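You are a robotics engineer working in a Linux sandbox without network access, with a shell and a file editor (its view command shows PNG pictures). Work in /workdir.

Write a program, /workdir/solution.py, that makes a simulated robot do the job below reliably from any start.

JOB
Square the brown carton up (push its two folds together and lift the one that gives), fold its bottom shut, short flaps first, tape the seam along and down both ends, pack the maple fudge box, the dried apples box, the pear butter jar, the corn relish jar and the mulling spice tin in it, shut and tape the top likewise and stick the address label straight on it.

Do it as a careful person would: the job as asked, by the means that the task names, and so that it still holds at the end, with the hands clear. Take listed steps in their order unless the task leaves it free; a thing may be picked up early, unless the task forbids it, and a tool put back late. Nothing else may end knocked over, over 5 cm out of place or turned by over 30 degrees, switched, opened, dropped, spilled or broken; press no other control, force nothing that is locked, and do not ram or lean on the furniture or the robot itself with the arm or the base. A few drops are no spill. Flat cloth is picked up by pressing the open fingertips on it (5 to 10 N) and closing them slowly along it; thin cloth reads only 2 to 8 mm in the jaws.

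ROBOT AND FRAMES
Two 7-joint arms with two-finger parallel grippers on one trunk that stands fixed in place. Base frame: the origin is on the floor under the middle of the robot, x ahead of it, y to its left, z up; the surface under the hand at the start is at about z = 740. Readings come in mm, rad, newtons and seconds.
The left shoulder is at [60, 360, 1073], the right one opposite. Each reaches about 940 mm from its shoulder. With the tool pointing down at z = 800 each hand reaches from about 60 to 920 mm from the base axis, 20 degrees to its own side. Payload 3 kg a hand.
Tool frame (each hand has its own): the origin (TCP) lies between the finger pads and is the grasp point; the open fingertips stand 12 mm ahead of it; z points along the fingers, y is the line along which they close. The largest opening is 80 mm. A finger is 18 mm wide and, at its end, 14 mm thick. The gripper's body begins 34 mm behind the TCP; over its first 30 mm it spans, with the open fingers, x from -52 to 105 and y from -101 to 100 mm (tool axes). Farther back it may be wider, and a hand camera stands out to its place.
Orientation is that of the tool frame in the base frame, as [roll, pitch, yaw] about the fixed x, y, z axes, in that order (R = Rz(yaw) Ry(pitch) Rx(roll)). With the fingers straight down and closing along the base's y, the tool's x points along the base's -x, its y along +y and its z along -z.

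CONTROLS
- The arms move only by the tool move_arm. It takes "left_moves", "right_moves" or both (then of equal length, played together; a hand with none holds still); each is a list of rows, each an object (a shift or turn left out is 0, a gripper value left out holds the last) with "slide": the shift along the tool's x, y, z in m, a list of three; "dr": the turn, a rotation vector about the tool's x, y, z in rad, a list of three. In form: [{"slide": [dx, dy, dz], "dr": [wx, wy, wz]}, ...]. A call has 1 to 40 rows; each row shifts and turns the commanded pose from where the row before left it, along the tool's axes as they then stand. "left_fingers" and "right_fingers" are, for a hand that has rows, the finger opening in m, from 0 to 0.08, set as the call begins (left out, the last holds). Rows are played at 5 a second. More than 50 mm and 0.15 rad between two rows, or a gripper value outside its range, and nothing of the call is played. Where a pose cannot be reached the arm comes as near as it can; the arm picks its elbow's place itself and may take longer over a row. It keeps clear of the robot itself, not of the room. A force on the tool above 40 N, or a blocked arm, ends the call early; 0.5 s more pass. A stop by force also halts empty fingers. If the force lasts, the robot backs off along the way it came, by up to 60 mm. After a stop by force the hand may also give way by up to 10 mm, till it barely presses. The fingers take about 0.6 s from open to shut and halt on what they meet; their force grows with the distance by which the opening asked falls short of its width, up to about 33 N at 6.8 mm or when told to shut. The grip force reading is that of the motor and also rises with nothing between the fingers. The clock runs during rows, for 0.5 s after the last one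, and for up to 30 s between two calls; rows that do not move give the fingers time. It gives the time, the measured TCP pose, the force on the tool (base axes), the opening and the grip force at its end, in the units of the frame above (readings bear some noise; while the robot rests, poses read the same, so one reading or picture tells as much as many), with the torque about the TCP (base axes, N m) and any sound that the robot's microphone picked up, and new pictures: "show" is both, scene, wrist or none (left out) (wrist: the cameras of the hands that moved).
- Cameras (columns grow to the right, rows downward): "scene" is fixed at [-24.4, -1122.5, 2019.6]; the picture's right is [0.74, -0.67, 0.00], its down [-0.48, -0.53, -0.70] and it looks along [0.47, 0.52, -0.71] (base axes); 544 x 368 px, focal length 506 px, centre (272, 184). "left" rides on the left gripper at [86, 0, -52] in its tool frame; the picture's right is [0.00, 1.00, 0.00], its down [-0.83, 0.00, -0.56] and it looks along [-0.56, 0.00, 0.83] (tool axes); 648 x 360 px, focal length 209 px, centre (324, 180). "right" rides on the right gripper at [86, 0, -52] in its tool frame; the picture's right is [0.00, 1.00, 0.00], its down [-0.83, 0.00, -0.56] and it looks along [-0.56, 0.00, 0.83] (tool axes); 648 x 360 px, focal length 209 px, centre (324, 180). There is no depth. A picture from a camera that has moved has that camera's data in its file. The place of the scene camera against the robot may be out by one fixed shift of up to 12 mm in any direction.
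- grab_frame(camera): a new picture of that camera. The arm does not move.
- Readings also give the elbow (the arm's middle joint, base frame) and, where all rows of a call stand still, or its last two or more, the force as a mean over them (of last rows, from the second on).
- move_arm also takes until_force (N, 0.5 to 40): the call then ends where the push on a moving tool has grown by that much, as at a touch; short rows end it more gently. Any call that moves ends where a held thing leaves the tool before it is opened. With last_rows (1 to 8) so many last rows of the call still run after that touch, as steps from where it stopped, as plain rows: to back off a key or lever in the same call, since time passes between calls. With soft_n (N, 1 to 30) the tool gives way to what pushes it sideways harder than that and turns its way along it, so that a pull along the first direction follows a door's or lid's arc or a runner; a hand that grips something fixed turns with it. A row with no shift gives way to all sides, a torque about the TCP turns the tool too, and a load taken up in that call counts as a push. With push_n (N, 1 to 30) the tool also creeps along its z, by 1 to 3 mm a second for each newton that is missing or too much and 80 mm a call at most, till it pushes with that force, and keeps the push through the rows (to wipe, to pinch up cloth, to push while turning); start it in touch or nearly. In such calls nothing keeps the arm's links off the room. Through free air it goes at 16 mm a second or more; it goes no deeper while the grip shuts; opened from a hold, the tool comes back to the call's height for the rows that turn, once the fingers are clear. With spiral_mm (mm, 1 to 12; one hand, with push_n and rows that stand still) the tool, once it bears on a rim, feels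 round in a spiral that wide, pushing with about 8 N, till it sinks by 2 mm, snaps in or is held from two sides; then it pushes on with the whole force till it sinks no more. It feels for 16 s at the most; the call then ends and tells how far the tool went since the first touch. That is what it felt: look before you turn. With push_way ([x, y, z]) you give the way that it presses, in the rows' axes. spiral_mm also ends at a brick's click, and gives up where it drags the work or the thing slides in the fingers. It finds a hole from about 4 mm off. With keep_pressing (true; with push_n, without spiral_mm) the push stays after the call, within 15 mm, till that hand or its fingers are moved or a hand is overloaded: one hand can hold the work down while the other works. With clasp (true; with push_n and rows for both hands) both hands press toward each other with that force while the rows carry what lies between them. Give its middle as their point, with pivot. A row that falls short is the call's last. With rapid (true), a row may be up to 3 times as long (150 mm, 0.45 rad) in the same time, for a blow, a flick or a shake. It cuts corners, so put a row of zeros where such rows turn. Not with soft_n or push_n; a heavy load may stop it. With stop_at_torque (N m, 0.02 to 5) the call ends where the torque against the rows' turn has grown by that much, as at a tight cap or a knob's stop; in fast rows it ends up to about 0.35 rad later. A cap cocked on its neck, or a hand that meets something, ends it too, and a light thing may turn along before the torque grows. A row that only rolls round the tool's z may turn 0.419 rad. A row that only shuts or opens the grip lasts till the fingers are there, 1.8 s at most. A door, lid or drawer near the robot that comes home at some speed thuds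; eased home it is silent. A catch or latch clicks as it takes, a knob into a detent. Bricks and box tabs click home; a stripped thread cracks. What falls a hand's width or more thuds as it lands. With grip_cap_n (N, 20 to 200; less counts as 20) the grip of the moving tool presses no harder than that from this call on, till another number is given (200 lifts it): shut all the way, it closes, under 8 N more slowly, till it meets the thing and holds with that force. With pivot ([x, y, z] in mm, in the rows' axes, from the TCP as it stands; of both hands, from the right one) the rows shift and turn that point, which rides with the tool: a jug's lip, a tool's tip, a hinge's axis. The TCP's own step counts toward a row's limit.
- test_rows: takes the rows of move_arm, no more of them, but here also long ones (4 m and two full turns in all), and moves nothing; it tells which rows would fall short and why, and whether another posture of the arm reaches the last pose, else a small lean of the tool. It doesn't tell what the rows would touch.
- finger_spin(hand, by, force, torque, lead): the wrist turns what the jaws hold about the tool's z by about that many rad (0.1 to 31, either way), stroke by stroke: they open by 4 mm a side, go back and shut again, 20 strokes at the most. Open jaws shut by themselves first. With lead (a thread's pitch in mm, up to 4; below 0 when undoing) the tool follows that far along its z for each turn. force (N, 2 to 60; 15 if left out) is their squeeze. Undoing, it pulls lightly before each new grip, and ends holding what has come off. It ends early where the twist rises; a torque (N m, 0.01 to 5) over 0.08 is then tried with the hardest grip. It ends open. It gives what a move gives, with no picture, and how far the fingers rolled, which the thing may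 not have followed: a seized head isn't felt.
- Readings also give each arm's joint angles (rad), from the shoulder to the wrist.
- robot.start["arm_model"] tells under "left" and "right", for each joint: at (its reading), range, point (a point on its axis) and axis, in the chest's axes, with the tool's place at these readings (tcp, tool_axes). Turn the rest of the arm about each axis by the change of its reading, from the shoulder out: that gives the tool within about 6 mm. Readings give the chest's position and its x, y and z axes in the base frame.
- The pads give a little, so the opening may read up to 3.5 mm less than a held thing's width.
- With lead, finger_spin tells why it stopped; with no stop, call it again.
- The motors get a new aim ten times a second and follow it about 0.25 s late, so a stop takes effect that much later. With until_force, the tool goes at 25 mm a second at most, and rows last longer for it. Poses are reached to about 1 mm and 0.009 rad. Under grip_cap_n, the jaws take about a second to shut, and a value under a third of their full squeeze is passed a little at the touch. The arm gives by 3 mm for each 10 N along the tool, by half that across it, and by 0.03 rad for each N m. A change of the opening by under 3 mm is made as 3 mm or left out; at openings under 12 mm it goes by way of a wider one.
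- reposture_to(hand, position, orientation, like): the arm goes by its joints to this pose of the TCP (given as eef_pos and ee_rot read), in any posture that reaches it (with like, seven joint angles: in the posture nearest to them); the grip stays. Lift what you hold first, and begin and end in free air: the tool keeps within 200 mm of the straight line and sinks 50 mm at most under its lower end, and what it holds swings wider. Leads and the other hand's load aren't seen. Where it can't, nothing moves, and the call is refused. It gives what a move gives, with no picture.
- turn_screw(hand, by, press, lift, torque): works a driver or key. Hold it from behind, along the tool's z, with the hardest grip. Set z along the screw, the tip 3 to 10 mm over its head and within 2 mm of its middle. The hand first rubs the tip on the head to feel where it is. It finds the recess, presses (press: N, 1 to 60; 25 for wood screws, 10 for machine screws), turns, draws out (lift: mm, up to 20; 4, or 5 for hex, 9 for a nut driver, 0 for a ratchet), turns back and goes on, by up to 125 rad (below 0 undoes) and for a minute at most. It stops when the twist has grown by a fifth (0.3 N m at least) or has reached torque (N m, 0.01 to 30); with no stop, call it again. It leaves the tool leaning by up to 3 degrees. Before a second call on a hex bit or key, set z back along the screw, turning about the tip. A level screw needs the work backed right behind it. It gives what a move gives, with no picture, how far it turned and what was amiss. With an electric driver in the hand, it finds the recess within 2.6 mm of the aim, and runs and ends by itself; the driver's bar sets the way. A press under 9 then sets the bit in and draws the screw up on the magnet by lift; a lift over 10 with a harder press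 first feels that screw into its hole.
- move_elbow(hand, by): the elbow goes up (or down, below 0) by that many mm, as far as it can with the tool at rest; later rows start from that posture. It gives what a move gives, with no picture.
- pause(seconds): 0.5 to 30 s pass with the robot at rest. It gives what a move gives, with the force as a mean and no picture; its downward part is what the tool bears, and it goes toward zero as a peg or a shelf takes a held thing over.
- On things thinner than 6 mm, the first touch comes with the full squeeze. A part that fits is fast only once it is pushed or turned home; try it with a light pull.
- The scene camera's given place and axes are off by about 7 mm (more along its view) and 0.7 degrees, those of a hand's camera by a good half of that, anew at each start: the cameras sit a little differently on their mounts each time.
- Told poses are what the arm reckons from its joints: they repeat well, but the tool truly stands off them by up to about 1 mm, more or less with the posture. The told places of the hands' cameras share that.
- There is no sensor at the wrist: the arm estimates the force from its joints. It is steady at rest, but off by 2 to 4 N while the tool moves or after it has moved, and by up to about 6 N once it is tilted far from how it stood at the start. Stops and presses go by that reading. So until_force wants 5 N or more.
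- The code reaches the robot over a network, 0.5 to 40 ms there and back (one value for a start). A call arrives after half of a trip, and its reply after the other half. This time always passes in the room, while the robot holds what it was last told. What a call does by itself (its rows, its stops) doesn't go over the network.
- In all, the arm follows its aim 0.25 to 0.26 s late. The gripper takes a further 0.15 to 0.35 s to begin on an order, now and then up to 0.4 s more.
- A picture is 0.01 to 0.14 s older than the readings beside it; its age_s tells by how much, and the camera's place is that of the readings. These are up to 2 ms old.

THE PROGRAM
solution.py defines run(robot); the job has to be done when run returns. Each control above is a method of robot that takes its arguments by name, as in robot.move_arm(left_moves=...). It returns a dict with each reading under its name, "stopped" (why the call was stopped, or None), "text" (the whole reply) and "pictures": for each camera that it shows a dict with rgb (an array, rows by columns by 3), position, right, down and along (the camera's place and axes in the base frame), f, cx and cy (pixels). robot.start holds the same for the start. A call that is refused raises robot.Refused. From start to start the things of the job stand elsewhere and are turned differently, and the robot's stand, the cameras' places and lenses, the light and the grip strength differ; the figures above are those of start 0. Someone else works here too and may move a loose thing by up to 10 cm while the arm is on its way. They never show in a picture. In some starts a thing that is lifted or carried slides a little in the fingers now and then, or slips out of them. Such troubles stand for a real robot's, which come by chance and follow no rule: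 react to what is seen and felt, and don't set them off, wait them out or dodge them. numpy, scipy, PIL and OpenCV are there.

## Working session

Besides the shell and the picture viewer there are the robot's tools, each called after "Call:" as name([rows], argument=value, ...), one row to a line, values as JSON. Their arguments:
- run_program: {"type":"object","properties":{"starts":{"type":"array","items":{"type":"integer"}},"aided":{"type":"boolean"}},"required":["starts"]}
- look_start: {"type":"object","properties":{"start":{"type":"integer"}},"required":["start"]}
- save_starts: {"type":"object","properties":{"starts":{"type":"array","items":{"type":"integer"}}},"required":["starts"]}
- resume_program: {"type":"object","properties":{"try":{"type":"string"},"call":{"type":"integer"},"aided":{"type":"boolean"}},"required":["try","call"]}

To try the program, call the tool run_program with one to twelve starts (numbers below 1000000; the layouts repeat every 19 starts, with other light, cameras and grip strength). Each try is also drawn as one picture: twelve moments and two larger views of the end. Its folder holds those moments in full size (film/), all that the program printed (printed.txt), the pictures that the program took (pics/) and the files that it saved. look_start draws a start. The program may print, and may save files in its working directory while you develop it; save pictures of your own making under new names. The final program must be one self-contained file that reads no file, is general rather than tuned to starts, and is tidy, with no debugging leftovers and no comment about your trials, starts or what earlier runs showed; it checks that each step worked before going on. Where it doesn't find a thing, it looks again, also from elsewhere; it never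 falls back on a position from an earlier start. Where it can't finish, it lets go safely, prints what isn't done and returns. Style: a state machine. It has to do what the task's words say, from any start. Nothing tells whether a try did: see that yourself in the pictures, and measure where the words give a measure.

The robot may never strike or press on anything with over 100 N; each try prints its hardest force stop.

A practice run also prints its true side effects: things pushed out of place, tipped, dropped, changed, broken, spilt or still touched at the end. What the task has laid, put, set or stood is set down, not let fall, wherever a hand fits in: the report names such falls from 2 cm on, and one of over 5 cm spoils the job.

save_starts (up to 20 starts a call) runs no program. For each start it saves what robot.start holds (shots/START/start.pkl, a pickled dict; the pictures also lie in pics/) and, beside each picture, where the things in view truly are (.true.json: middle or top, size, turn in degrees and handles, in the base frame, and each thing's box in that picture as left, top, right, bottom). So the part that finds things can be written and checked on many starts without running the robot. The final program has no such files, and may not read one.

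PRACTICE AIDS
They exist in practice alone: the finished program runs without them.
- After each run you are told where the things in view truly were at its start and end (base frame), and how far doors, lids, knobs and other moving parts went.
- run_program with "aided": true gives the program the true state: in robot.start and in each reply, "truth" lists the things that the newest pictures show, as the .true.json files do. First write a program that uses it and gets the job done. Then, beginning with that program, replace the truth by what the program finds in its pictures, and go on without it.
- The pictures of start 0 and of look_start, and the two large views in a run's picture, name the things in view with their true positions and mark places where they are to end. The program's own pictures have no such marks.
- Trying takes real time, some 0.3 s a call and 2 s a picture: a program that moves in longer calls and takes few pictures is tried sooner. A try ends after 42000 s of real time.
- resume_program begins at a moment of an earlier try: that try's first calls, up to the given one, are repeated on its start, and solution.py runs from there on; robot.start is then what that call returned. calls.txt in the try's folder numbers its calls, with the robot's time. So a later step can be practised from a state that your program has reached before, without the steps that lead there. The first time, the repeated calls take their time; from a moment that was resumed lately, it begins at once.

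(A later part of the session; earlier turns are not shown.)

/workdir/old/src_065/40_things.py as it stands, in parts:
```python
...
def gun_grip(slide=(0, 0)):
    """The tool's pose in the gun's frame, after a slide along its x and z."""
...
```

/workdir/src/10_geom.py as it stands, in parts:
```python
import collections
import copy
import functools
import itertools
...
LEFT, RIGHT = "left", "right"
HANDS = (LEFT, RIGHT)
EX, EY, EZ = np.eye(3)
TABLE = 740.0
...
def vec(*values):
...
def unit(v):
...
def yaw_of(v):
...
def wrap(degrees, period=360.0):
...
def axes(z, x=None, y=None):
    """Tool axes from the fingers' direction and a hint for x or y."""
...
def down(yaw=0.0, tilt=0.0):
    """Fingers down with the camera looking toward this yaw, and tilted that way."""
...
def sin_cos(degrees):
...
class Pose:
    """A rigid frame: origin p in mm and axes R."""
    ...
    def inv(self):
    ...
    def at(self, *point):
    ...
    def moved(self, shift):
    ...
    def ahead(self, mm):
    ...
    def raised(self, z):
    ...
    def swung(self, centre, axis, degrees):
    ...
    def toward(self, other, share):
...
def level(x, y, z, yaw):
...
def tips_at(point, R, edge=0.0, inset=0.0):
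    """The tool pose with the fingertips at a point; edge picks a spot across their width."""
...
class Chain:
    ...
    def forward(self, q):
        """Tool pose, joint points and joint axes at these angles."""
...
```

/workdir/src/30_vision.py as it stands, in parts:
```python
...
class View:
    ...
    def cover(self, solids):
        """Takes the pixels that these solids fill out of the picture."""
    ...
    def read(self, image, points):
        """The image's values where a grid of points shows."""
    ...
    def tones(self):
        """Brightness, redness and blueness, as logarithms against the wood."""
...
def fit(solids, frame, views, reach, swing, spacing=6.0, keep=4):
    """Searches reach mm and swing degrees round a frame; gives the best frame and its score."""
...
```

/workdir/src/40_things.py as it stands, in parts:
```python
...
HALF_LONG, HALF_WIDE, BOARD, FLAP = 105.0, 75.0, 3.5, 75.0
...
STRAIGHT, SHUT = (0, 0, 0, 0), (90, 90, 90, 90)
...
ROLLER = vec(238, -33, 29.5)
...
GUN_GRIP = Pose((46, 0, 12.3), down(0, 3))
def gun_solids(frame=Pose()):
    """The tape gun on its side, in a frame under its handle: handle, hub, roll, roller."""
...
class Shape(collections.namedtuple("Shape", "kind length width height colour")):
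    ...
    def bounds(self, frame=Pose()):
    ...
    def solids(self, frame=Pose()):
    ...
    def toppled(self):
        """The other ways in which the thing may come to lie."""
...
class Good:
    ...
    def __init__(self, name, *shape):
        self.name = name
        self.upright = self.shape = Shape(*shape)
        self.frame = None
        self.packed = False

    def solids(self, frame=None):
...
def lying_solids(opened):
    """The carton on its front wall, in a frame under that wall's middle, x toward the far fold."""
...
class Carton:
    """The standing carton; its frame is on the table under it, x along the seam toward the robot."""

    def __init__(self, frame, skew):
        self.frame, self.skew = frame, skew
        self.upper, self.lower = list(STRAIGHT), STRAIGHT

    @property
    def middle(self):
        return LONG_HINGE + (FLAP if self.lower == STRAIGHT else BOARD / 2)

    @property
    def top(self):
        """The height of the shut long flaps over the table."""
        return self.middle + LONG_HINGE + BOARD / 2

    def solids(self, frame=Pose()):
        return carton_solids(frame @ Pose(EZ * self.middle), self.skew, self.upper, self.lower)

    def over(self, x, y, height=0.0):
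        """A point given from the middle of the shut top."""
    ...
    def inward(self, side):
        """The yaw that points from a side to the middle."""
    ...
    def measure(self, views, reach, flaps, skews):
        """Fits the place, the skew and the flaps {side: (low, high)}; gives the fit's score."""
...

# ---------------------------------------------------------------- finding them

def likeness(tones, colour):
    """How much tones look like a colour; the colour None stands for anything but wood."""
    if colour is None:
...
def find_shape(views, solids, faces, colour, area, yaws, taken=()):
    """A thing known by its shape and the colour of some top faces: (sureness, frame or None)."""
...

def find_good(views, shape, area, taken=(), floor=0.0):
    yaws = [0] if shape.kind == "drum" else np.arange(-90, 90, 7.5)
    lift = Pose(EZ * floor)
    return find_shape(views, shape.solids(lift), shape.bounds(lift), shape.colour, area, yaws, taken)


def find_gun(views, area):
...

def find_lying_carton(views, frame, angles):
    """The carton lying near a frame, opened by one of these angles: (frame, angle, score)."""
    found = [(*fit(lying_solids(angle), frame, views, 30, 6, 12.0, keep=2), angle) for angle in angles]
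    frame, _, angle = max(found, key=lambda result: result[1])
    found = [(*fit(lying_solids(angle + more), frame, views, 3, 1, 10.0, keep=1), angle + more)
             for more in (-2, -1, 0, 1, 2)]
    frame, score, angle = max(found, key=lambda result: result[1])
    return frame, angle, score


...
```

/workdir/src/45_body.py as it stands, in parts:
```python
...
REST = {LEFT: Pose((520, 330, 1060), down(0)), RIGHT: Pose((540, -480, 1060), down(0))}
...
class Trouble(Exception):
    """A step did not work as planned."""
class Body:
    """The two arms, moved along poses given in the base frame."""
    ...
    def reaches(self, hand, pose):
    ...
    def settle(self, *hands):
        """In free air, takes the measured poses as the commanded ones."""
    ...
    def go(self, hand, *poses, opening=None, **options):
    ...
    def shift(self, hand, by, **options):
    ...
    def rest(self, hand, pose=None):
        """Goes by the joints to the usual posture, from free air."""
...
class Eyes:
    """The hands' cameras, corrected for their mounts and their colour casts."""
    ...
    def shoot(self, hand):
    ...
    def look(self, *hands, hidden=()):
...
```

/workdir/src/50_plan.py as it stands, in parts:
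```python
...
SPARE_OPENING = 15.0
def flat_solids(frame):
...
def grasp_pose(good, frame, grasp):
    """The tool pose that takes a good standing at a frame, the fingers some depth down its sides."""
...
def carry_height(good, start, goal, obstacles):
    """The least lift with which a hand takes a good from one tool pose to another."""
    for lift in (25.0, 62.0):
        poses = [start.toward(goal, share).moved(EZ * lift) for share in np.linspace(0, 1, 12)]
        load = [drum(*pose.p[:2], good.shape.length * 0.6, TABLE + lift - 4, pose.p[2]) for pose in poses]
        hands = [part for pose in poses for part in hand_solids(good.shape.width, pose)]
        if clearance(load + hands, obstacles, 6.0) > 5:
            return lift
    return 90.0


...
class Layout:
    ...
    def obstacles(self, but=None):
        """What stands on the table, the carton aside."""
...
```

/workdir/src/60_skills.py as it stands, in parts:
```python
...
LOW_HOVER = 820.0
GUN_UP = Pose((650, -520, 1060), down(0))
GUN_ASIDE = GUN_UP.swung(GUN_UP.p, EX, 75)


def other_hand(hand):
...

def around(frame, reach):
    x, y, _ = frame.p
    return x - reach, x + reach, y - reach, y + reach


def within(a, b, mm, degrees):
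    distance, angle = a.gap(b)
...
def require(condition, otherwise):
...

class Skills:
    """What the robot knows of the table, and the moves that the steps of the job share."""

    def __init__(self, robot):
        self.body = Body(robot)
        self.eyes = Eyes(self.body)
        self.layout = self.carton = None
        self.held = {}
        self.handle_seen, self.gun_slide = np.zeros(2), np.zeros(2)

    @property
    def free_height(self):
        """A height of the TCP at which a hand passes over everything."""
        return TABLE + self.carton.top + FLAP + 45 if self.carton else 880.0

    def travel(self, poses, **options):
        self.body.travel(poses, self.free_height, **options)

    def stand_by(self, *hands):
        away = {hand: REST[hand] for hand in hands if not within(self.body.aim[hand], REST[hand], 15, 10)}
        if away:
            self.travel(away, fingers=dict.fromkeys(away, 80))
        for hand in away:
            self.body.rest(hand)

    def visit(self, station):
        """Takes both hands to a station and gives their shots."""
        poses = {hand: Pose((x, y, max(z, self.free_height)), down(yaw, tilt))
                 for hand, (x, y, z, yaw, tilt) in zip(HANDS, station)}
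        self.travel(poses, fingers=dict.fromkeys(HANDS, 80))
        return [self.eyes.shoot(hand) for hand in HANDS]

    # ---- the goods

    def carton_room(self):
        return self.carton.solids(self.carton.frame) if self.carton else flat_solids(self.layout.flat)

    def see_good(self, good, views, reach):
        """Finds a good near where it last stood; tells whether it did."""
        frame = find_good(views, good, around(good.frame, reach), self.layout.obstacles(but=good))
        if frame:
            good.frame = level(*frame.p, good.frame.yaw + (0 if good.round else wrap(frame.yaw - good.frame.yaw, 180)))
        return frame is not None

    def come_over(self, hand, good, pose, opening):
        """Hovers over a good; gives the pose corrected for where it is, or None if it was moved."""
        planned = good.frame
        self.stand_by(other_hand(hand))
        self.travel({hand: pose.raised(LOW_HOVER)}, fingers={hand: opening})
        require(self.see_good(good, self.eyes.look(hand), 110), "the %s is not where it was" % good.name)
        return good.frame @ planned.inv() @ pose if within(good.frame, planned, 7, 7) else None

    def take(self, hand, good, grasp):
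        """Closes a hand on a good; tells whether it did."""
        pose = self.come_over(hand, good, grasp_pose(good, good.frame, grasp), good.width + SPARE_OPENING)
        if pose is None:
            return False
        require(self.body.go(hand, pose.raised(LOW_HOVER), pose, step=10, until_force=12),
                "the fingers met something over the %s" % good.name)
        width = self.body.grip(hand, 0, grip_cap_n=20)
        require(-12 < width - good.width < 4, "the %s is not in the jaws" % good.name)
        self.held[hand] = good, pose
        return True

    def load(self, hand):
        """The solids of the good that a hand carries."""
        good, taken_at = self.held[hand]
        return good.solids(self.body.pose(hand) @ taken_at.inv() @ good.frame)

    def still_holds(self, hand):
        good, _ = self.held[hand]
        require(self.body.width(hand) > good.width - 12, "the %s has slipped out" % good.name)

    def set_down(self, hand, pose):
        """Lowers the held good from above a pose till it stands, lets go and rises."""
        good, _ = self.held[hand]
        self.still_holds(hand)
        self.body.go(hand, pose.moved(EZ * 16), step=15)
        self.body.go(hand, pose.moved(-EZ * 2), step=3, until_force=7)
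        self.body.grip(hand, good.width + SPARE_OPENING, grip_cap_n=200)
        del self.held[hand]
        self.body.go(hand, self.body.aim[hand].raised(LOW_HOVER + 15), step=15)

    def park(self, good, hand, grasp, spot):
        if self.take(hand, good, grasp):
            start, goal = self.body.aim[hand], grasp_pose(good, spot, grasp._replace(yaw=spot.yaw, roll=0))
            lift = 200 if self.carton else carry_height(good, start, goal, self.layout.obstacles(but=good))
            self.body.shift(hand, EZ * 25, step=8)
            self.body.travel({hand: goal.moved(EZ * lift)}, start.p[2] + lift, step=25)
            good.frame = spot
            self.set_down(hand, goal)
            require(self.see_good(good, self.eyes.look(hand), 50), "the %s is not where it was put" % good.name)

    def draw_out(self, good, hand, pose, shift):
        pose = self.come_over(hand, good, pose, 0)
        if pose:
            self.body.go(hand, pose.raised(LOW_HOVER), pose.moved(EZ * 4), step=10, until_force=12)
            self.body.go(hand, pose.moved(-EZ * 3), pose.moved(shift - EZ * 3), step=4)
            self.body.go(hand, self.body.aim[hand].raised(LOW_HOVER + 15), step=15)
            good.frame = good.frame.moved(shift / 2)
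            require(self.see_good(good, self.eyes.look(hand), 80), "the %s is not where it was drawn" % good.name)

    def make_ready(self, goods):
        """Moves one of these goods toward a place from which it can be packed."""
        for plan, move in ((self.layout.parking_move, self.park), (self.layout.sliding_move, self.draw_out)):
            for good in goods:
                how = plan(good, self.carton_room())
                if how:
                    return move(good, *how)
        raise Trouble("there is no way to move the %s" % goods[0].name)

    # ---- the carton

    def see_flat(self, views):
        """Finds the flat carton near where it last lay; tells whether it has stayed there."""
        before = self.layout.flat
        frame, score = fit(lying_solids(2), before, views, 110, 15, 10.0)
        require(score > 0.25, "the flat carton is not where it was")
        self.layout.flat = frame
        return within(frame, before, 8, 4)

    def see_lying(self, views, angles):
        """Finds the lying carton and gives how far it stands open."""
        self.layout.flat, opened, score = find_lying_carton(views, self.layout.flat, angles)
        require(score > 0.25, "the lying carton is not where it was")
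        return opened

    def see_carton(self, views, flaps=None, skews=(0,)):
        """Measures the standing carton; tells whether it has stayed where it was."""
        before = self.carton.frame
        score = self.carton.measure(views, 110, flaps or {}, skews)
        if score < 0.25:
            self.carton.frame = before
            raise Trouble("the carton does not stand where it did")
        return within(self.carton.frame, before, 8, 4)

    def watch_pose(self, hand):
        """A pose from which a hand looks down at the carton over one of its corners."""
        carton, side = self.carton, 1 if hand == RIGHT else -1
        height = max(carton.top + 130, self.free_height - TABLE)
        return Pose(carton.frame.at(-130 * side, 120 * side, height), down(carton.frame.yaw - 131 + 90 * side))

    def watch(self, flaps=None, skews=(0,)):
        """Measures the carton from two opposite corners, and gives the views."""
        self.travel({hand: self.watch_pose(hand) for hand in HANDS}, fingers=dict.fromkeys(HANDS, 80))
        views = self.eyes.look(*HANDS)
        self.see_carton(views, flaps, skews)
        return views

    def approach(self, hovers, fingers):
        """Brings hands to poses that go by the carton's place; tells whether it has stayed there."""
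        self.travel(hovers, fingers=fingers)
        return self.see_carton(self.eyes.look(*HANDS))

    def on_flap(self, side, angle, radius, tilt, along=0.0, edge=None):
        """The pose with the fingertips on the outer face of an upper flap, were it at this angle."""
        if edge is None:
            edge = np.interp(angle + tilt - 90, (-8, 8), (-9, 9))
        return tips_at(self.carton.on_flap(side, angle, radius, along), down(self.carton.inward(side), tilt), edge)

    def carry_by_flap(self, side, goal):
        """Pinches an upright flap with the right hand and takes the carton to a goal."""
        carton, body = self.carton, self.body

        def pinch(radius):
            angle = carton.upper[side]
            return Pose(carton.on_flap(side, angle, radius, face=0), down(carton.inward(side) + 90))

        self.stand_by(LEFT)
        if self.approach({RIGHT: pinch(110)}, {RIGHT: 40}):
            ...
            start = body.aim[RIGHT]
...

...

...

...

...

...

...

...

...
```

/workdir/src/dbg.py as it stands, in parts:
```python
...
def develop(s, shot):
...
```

```bash
cd /workdir && python3 - <<'E'
import re
s=open('src/60_skills.py').read()
head=s[:s.index('class Skills:')]
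head=head.replace('''GUN_UP = Pose((650, -520, 1060), down(0))
GUN_ASIDE = GUN_UP.swung(GUN_UP.p, EX, 75)
''','''# Where the gun is turned between lying and hanging, and how it is taken to be towed.
GUN_READY = level(600, -560, TABLE + 35, -10)
GUN_TOWS = [Pose((x, 0, 29.5), down(yaw, pitch))
            for x, yaw, pitch in ((20, 0, 0), (-30, 0, 25), (0, 180, 0), (0, 180, 25))]
''').replace('''def around(frame, reach):
    x, y, _ = frame.p
    return x - reach, x + reach, y - reach, y + reach


''','')
body='''class Skills:
    """What the robot knows of the table, and the moves that the steps of the job share."""

    def __init__(self, robot):
        self.body = Body(robot)
        self.eyes = Eyes(self.body)
        self.layout = self.carton = self.gun_home = None
        self.opened = 2.0
        self.held = {}
        self.gun_grip = None

    @property
    def free_height(self):
        """A height of the TCP at which a hand passes over everything."""
        return TABLE + (self.carton.top + FLAP + 45 if self.carton else 140 + self.opened)

    def travel(self, poses, **options):
        self.body.travel(poses, self.free_height, **options)

    def stand_by(self, *hands):
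        away = {hand: REST[hand] for hand in hands if not within(self.body.aim[hand], REST[hand], 15, 10)}
        if away:
            self.travel(away, fingers=dict.fromkeys(away, 80))
        for hand in away:
            self.body.rest(hand)

    def visit(self, station):
        """Takes both hands to a station and gives their shots."""
        poses = {hand: Pose((x, y, max(z, self.free_height)), down(yaw, tilt))
                 for hand, (x, y, z, yaw, tilt) in zip(HANDS, station)}
        self.travel(poses, fingers=dict.fromkeys(HANDS, 80))
        return [self.eyes.shoot(hand) for hand in HANDS]

    # ---- after a mishap

    def let_go(self):
        """Puts back what the hands still hold and takes them clear of everything."""
        body = self.body
        body.settle(*HANDS)
        for hand, (good, _) in list(self.held.items()):
            if not self.holds(hand):
                del self.held[hand]
                self.note_fall(good, body.pose(hand).raised(TABLE).p)
        if self.gun_grip and body.width(RIGHT) < 15:
            self.layout.gun, self.gun_grip = level(*self.held_gun.at(100, 0, 0)[:2], TABLE, 0), None
        for hand in HANDS:
            if hand in self.held:
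                self.put_back(hand)
            elif hand == RIGHT and self.gun_grip:
                self.return_gun()
            elif body.width(hand) < 8:
                body.grip(hand, 25)
            clear = body.aim[hand].ahead(-30)
            with contextlib.suppress(Trouble):
                body.go(hand, clear, clear.raised(max(clear.p[2], self.free_height + 60)), step=20)
            body.rest(hand)

    def note_fall(self, good, point):
        """A good that has slipped out lies in the carton, or any way up near a point."""
        good.frame, good.fallen = level(*point, good.frame.yaw), True
        if self.carton and self.carton.lower == SHUT:
            x, y, _ = self.carton.frame.inv() @ point
            good.packed = abs(x) < HALF_LONG and abs(y) < HALF_WIDE - 10

    def look_round(self, stations):
        """Finds the carton and the goods anew."""
        views = [self.eyes.develop(shot) for station in stations for shot in self.visit(station)]
        if self.carton:
            self.see_carton(views)
            self.watch(dict.fromkeys(range(4), (-110, 93)))
        else:
            self.see_lying(views, np.arange(2, 100, 8), 110)
        for view in views:
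            view.cover(self.carton_room())
        for good in self.layout.goods:
            if not good.packed and (good.fallen or not self.see_good(good, views, 20)):
                good.fallen = True
                require(self.see_good(good, views, 500), "the %s is not in sight" % good.name)

    # ---- the goods

    def carton_room(self):
        return self.carton.solids(self.carton.frame) if self.carton else flat_solids(self.layout.flat)

    def see_good(self, good, views, reach):
        """Finds a good near where it last stood; tells whether it did."""
        area, taken = self.layout.around(good.frame, reach), self.layout.obstacles(but=good)
        shapes = [good.upright] + (good.upright.toppled() if good.fallen else [])
        _, frame, shape = max(((*find_good(views, shape, area, taken), shape) for shape in shapes),
                              key=lambda result: result[0])
        if frame:
            turned = 0 if shape.kind == "drum" else wrap(frame.yaw - good.frame.yaw, 180)
            good.shape, good.frame = shape, level(*frame.p, good.frame.yaw + turned)
        return frame is not None

    def come_over(self, hand, good, pose, opening):
        """Hovers over a good; gives the pose corrected for where it is, or None if it was moved."""
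        planned, shape = good.frame, good.shape
        self.stand_by(other_hand(hand))
        self.travel({hand: pose.raised(pose.p[2] + 50)}, fingers={hand: opening})
        require(self.see_good(good, self.eyes.look(hand), 110), "the %s is not where it was" % good.name)
        stayed = good.shape == shape and within(good.frame, planned, 7, 7)
        return good.frame @ planned.inv() @ pose if stayed else None

    def take(self, hand, good, grasp):
        """Closes a hand on a good; tells whether it did."""
        pose = self.come_over(hand, good, grasp_pose(good, good.frame, grasp), good.shape.width + SPARE_OPENING)
        if pose is None:
            return False
        require(self.body.go(hand, pose.moved(EZ * 50), pose, step=10, until_force=12),
                "the fingers met something over the %s" % good.name)
        width = self.body.grip(hand, 0, grip_cap_n=20)
        if not -12 < width - good.shape.width < 4:
            self.body.grip(hand, good.shape.width + SPARE_OPENING)
            raise Trouble("the %s is not in the jaws" % good.name)
        self.held[hand] = good, pose
        return True

    def holds(self, hand):
        good, _ = self.held[hand]
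        return self.body.width(hand) > good.shape.width - 12

    def load(self, hand):
        """The solids of the good that a hand carries."""
        good, taken_at = self.held[hand]
        return good.solids(self.body.pose(hand) @ taken_at.inv() @ good.frame)

    def release(self, hand, spare):
        good, _ = self.held[hand]
        require(self.holds(hand), "the %s has slipped out" % good.name)
        self.body.grip(hand, good.shape.width + spare, grip_cap_n=200)
        del self.held[hand]

    def set_down(self, hand, pose):
        """Lowers the held good from above a pose till it stands, lets go and rises."""
        self.body.go(hand, pose.moved(EZ * 20), step=15)
        self.body.go(hand, pose.moved(-EZ * 2), step=3, until_force=7)
        self.release(hand, SPARE_OPENING)
        self.body.shift(hand, EZ * 65, step=15)

    def put_back(self, hand):
        _, taken_at = self.held[hand]
        self.travel({hand: taken_at.moved(EZ * 30)}, step=25)
        self.set_down(hand, taken_at)

    def park(self, good, hand, grasp, spot):
        if self.take(hand, good, grasp):
            start, goal = self.body.aim[hand], grasp_pose(good, spot, grasp._replace(yaw=spot.yaw, roll=0))
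            lift = carry_height(good, start, goal, self.layout.obstacles(but=good) + self.carton_room())
            self.body.shift(hand, EZ * 25, step=8)
            self.body.travel({hand: goal.moved(EZ * lift)}, start.p[2] + lift, step=25)
            self.set_down(hand, goal)
            good.frame = spot
            require(self.see_good(good, self.eyes.look(hand), 50), "the %s is not where it was put" % good.name)

    def draw_out(self, good, hand, pose, shift):
        pose = self.come_over(hand, good, pose, 0)
        if pose:
            self.body.go(hand, pose.moved(EZ * 35), pose.moved(EZ * 4), step=10, until_force=12)
            self.body.go(hand, pose.moved(-EZ * 3), pose.moved(shift - EZ * 3), step=4)
            self.body.shift(hand, EZ * 45, step=15)
            good.frame = good.frame.moved(shift / 2)
            require(self.see_good(good, self.eyes.look(hand), 80), "the %s is not where it was drawn" % good.name)

    def make_ready(self, goods):
        """Moves one of these goods toward a place from which it can be packed."""
        for plan, move in ((self.layout.parking_move, self.park), (self.layout.sliding_move, self.draw_out)):
            for good in goods:
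                how = plan(good, self.carton_room())
                if how:
                    return move(good, *how)
        raise Trouble("there is no way to move the %s" % goods[0].name)

    # ---- the carton

    def see_lying(self, views, angles, reach=30):
        """Finds the lying carton and how far it stands open; tells whether it has stayed where it was."""
        before = self.layout.flat
        frame, opened, score = find_lying_carton(views, before, angles, reach)
        require(score > 0.25, "the lying carton is not where it was")
        self.layout.flat, self.opened = frame, opened
        return within(frame, before, 8, 4)

    def see_carton(self, views, flaps=None, skews=(0,)):
        """Measures the standing carton; tells whether it has stayed where it was."""
        before, trial = self.carton.frame, copy.deepcopy(self.carton)
        require(trial.measure(views, 110, flaps or {}, skews) > 0.25, "the carton does not stand where it did")
        vars(self.carton).update(vars(trial))
        return within(self.carton.frame, before, 8, 4)

    def watch_pose(self, hand):
        """A pose from which a hand looks down at the carton over one of its corners."""
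        carton, side = self.carton, 1 if hand == RIGHT else -1
        height = max(carton.top + 130, self.free_height - TABLE)
        return Pose(carton.frame.at(-130 * side, 120 * side, height), down(carton.frame.yaw - 131 + 90 * side))

    def watch(self, flaps=None, skews=(0,)):
        """Measures the carton from two opposite corners, and gives the views."""
        self.travel({hand: self.watch_pose(hand) for hand in HANDS}, fingers=dict.fromkeys(HANDS, 80))
        views = self.eyes.look(*HANDS)
        self.see_carton(views, flaps, skews)
        return views

    def approach(self, hovers, fingers):
        """Brings hands to poses that go by the carton's place; tells whether it has stayed there."""
        self.travel(hovers, fingers=fingers)
        return self.see_carton(self.eyes.look(*HANDS))

    def on_flap(self, side, angle, radius, tilt, along=0.0, edge=None):
        """The pose with the fingertips on the outer face of an upper flap, were it at this angle."""
        if edge is None:
            edge = np.interp(angle + tilt - 90, (-8, 8), (-9, 9))
        return tips_at(self.carton.on_flap(side, angle, radius, along), down(self.carton.inward(side), tilt), edge)

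    def on_top(self, side, x, y, height, tilt=0.0):
        """The pose with the fingertips over the shut top, the hand leaning toward a side."""
        return tips_at(self.carton.over(x, y, height), down(self.carton.inward(side), tilt), edge=9 if tilt else 0)

    def carry_by_flap(self, side, goal):
        """Pinches an upright flap with the right hand and takes the carton to a goal."""
        carton, body = self.carton, self.body

        def pinch(radius):
            angle = carton.upper[side]
            return Pose(carton.on_flap(side, angle, radius, face=0), down(carton.inward(side) + 90))

        self.stand_by(LEFT)
        if self.approach({RIGHT: pinch(110)}, {RIGHT: 40}):
            require(body.go(RIGHT, pinch(110), pinch(60), step=10, until_force=10), "the fingers met the flap's edge")
            require(2 < body.grip(RIGHT, 0) < 6, "the flap is not in the jaws")
            start = body.aim[RIGHT]
            end = goal @ carton.frame.inv() @ start
            body.go(RIGHT, start.moved(EZ * 3), end.moved(EZ * 3), end, step=10, swing=4)
            carton.frame = goal
            body.grip(RIGHT, 40)
            body.shift(RIGHT, EZ * 60, step=20)
            self.watch()

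    def draw_along(self, hand, goal):
        """Draws the carton to a goal with a hand that presses on its top."""
        self.body.go(hand, goal @ self.carton.frame.inv() @ self.body.aim[hand], step=8, swing=3)
        self.carton.frame = goal

    # ---- the tape gun

    @property
    def held_gun(self):
        return self.body.pose(RIGHT) @ self.gun_grip.inv()

    def hand_reaches(self, pose):
        return self.body.reaches(RIGHT, pose) and self.body.reaches(RIGHT, pose.raised(835))

    def see_gun(self, views):
        """Finds the gun near where it last lay; tells whether it has stayed there."""
        before = self.layout.gun
        frame, score = fit(gun_solids(), before, views, 110, 15)
        if score < 0.5:
            frame = find_gun(views, self.layout.around(before, 300))
        require(frame, "the tape gun is not where it was")
        self.layout.gun = frame
        return within(frame, before, 8, 4)

    def look_at_gun(self):
        """Looks at the gun from above, with the hand no farther out than it easily reaches."""
        shoulder = self.body.chain[RIGHT].points[1]
        way = (self.layout.gun.at(60, 0, 0) - shoulder) * (1, 1, 0)
        pose = Pose(shoulder + unit(way) * min(np.linalg.norm(way), 720), down(yaw_of(way), 10)).raised(930)
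        self.travel({RIGHT: pose}, fingers={RIGHT: 50})
        self.see_gun(self.eyes.look(RIGHT))

    def close_on_gun(self, grip):
        """Closes the right hand on the gun's handle; gives False if the gun was moved meanwhile."""
        body = self.body
        body.travel({RIGHT: (self.layout.gun @ grip).raised(835)}, 850, fingers={RIGHT: 50})
        if not self.see_gun(self.eyes.look(RIGHT)):
            return False
        pose = self.layout.gun @ grip
        require(body.go(RIGHT, pose.raised(835), pose.moved(EZ * 8), step=10, until_force=12),
                "the fingers met the tape gun")
        body.go(RIGHT, pose, step=3)
        require(abs(body.grip(RIGHT, 0, grip_cap_n=200) - 22) < 3, "the tape gun is not in the jaws")
        return True

    def open_from_gun(self):
        self.body.grip(RIGHT, 50)
        self.body.go(RIGHT, self.body.aim[RIGHT].raised(835), step=20)

    def tow_gun(self, goal):
        """Takes the gun's handle with the fingertips and slides it over the table toward a goal."""
        start = self.layout.gun
        for share, grip in itertools.product((1, 0.5, 0.25), GUN_TOWS):
            end = start.toward(goal, share)
            if self.hand_reaches(start @ grip) and self.hand_reaches(end @ grip):
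                if self.close_on_gun(grip):
                    self.body.go(RIGHT, end @ grip, step=8, swing=3)
                    self.layout.gun = end
                    self.open_from_gun()
                return
        raise Trouble("the tape gun lies out of reach")

    def gun_place(self):
        """The place nearest to the gun's own at which the hand can take it up or lay it down."""
        way = unit((self.body.chain[RIGHT].points[1] - self.gun_home.p) * (1, 1, 0))
        places = (self.gun_home.moved(way * mm) for mm in range(0, 400, 8))
        return next((place for place in places if self.hand_reaches((place @ GUN_GRIP).moved(-way * 6))),
                    GUN_READY.raised(TABLE))

    def swing_gun(self, goal):
        """Turns the gun between lying and hanging, low over the table."""
        poses = [self.body.aim[RIGHT].toward(goal, share) for share in np.linspace(0.1, 1, 10)]
        lows = [min(part.corners[:, 2].min() for part in gun_solids(pose @ self.gun_grip.inv())) for pose in poses]
        self.body.go(RIGHT, *(pose.moved(EZ * max(0, TABLE + 35 - low)) for pose, low in zip(poses, lows)),
                     step=24, swing=4)

    def return_gun(self):
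        """Takes the gun off the carton and round its right side, and lays it down."""
        body, place = self.body, self.gun_place()
        if self.held_gun.R[2, 2] < 0.9:
            x, y, _ = self.carton.frame.inv() @ self.held_gun @ ROLLER
            seam, across, _ = self.carton.frame.R.T
            away = seam * np.sign(x) * 35 if abs(x) > HALF_LONG + 8 else EZ * 25
            body.shift(RIGHT, away, step=6)
            body.shift(RIGHT, across * max(0, 150 - y), step=25)
            self.swing_gun(GUN_READY @ self.gun_grip)
        pose = place @ self.gun_grip
        body.go(RIGHT, body.aim[RIGHT].raised(pose.p[2] + 35), pose.moved(EZ * 20), step=15, swing=4)
        body.settle(RIGHT)
        body.go(RIGHT, pose.moved(EZ * 10), pose, step=3, until_force=12)
        require(body.width(RIGHT) > 15, "the tape gun has slipped out")
        self.layout.gun, self.gun_grip = place, None
        self.open_from_gun()

    def roller_pose(self, x, height, lean):
        """The pose that has the gun's roller at a point along the seam, the gun leaning forward."""
        seam = self.carton.frame.R[:, 0]
        s, c = sin_cos(lean)
        R = axes(np.cross(EZ, seam), -EZ * c - seam * s)
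        return Pose(self.carton.over(x, 0, height) - R @ ROLLER, R) @ self.gun_grip

    def roll(self, *points, step=4.0, swing=3.0):
        self.body.go(RIGHT, *(self.roller_pose(*point) for point in points), step=step, swing=swing)

    def roller_lag(self):
        """How far the roller stays behind its aim, along the seam and upward."""
        roller = self.gun_grip.inv() @ ROLLER
        return (self.carton.frame.R.T @ (self.body.aim[RIGHT] @ roller - self.body.pose(RIGHT) @ roller))[[0, 2]]

    def bear_on(self, point, lean, way, lag):
        """Advances the roller till it lags behind its aim; gives the aim that presses by this lag."""
        point, way = vec(*point), vec(*way)
        for _ in range(16):
            self.roll((*point, lean), step=3)
            behind = self.roller_lag() @ way
            if behind > 0.6 * lag:
                return point + way * (lag - behind)
            point = point + way * 3
        raise Trouble("the roller does not meet the carton")
'''
open('src/60_skills.py','w').write(head+body)

s=open('src/10_geom.py').read().replace("import collections\n","import collections\nimport contextlib\n"); open('src/10_geom.py','w').write(s)

s=open('src/40_things.py').read()
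s=s.replace("        self.packed = False\n","        self.packed = self.fallen = False\n")
s=s.replace('''def find_lying_carton(views, frame, angles):
    """The carton lying near a frame, opened by one of these angles: (frame, angle, score)."""
    found = [(*fit(lying_solids(angle), frame, views, 30, 6, 12.0, keep=2), angle) for angle in angles]
''','''def find_lying_carton(views, frame, angles, reach):
    """The carton lying near a frame, opened by one of these angles: (frame, angle, score)."""
    found = [(*fit(lying_solids(angle), frame, views, reach, 3 + reach / 9, 10.0, keep=3), angle) for angle in angles]
''')
s=s.replace('''def find_good(views, shape, area, taken=(), floor=0.0):
    yaws = [0] if shape.kind == "drum" else np.arange(-90, 90, 7.5)
    lift = Pose(EZ * floor)
    return find_shape(views, shape.solids(lift), shape.bounds(lift), shape.colour, area, yaws, taken)
''','''def find_good(views, shape, area, taken=()):
    yaws = [0] if shape.kind == "drum" else np.arange(-90, 90, 7.5)
    return find_shape(views, shape.solids(), shape.bounds(), shape.colour, area, yaws, taken)
''')
s=s.replace('''

# ---------------------------------------------------------------- finding them
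''','''
    def tape_shown(self, views):
        """The shares of the seam and of the two ends below it that are yellower than the board beside them."""
        seam, depths = self.frame.R[:, 0], range(-12, -40, -3)
        runs = [(EZ, [(x, 0) for x in range(-95, 96, 10)])]
        runs += [(seam * end, [((HALF_LONG + BOARD) * end, depth) for depth in depths]) for end in (-1, 1)]
        shares = []
        for normal, line in runs:
            grid = np.array([[self.over(x, y, height) for x, height in line] for y in (-45, -10, 10, 45)])
            taped = np.zeros(len(line), bool)
            for view in views:
                if unit(view.frame.p - grid.mean((0, 1))) @ normal > 0.15:
                    contrast = vec(1, -1, -1, 1) @ view.read(view.tones(), grid)[..., 2] / 2
                    taped |= (contrast > 0.1) & view.read(view.free, grid).all(0)
            shares.append(taped.mean())
        return shares


# ---------------------------------------------------------------- finding them
''')
open('src/40_things.py','w').write(s)

s=open('src/50_plan.py').read()
s=s.replace('''    @property
    def area(self):
        return self.front, 950, -500, self.left
''','''    def around(self, frame, reach):
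        """The part of the table within reach of a frame."""
        x, y, _ = np.clip(frame.p, (self.front, -900, 0), (950, self.left, TABLE))
        return max(x - reach, self.front), min(x + reach, 950), max(y - reach, -900), min(y + reach, self.left)
''')
s=s.replace('''    for lift in (25.0, 62.0):
''','''    for lift in (25.0, 62.0, 90.0):
''').replace("    return 90.0\n","    return 200.0\n")
open('src/50_plan.py','w').write(s)
E
grep -n "layout.area\|\.area" src/*.py
```

```text
(no output)
```

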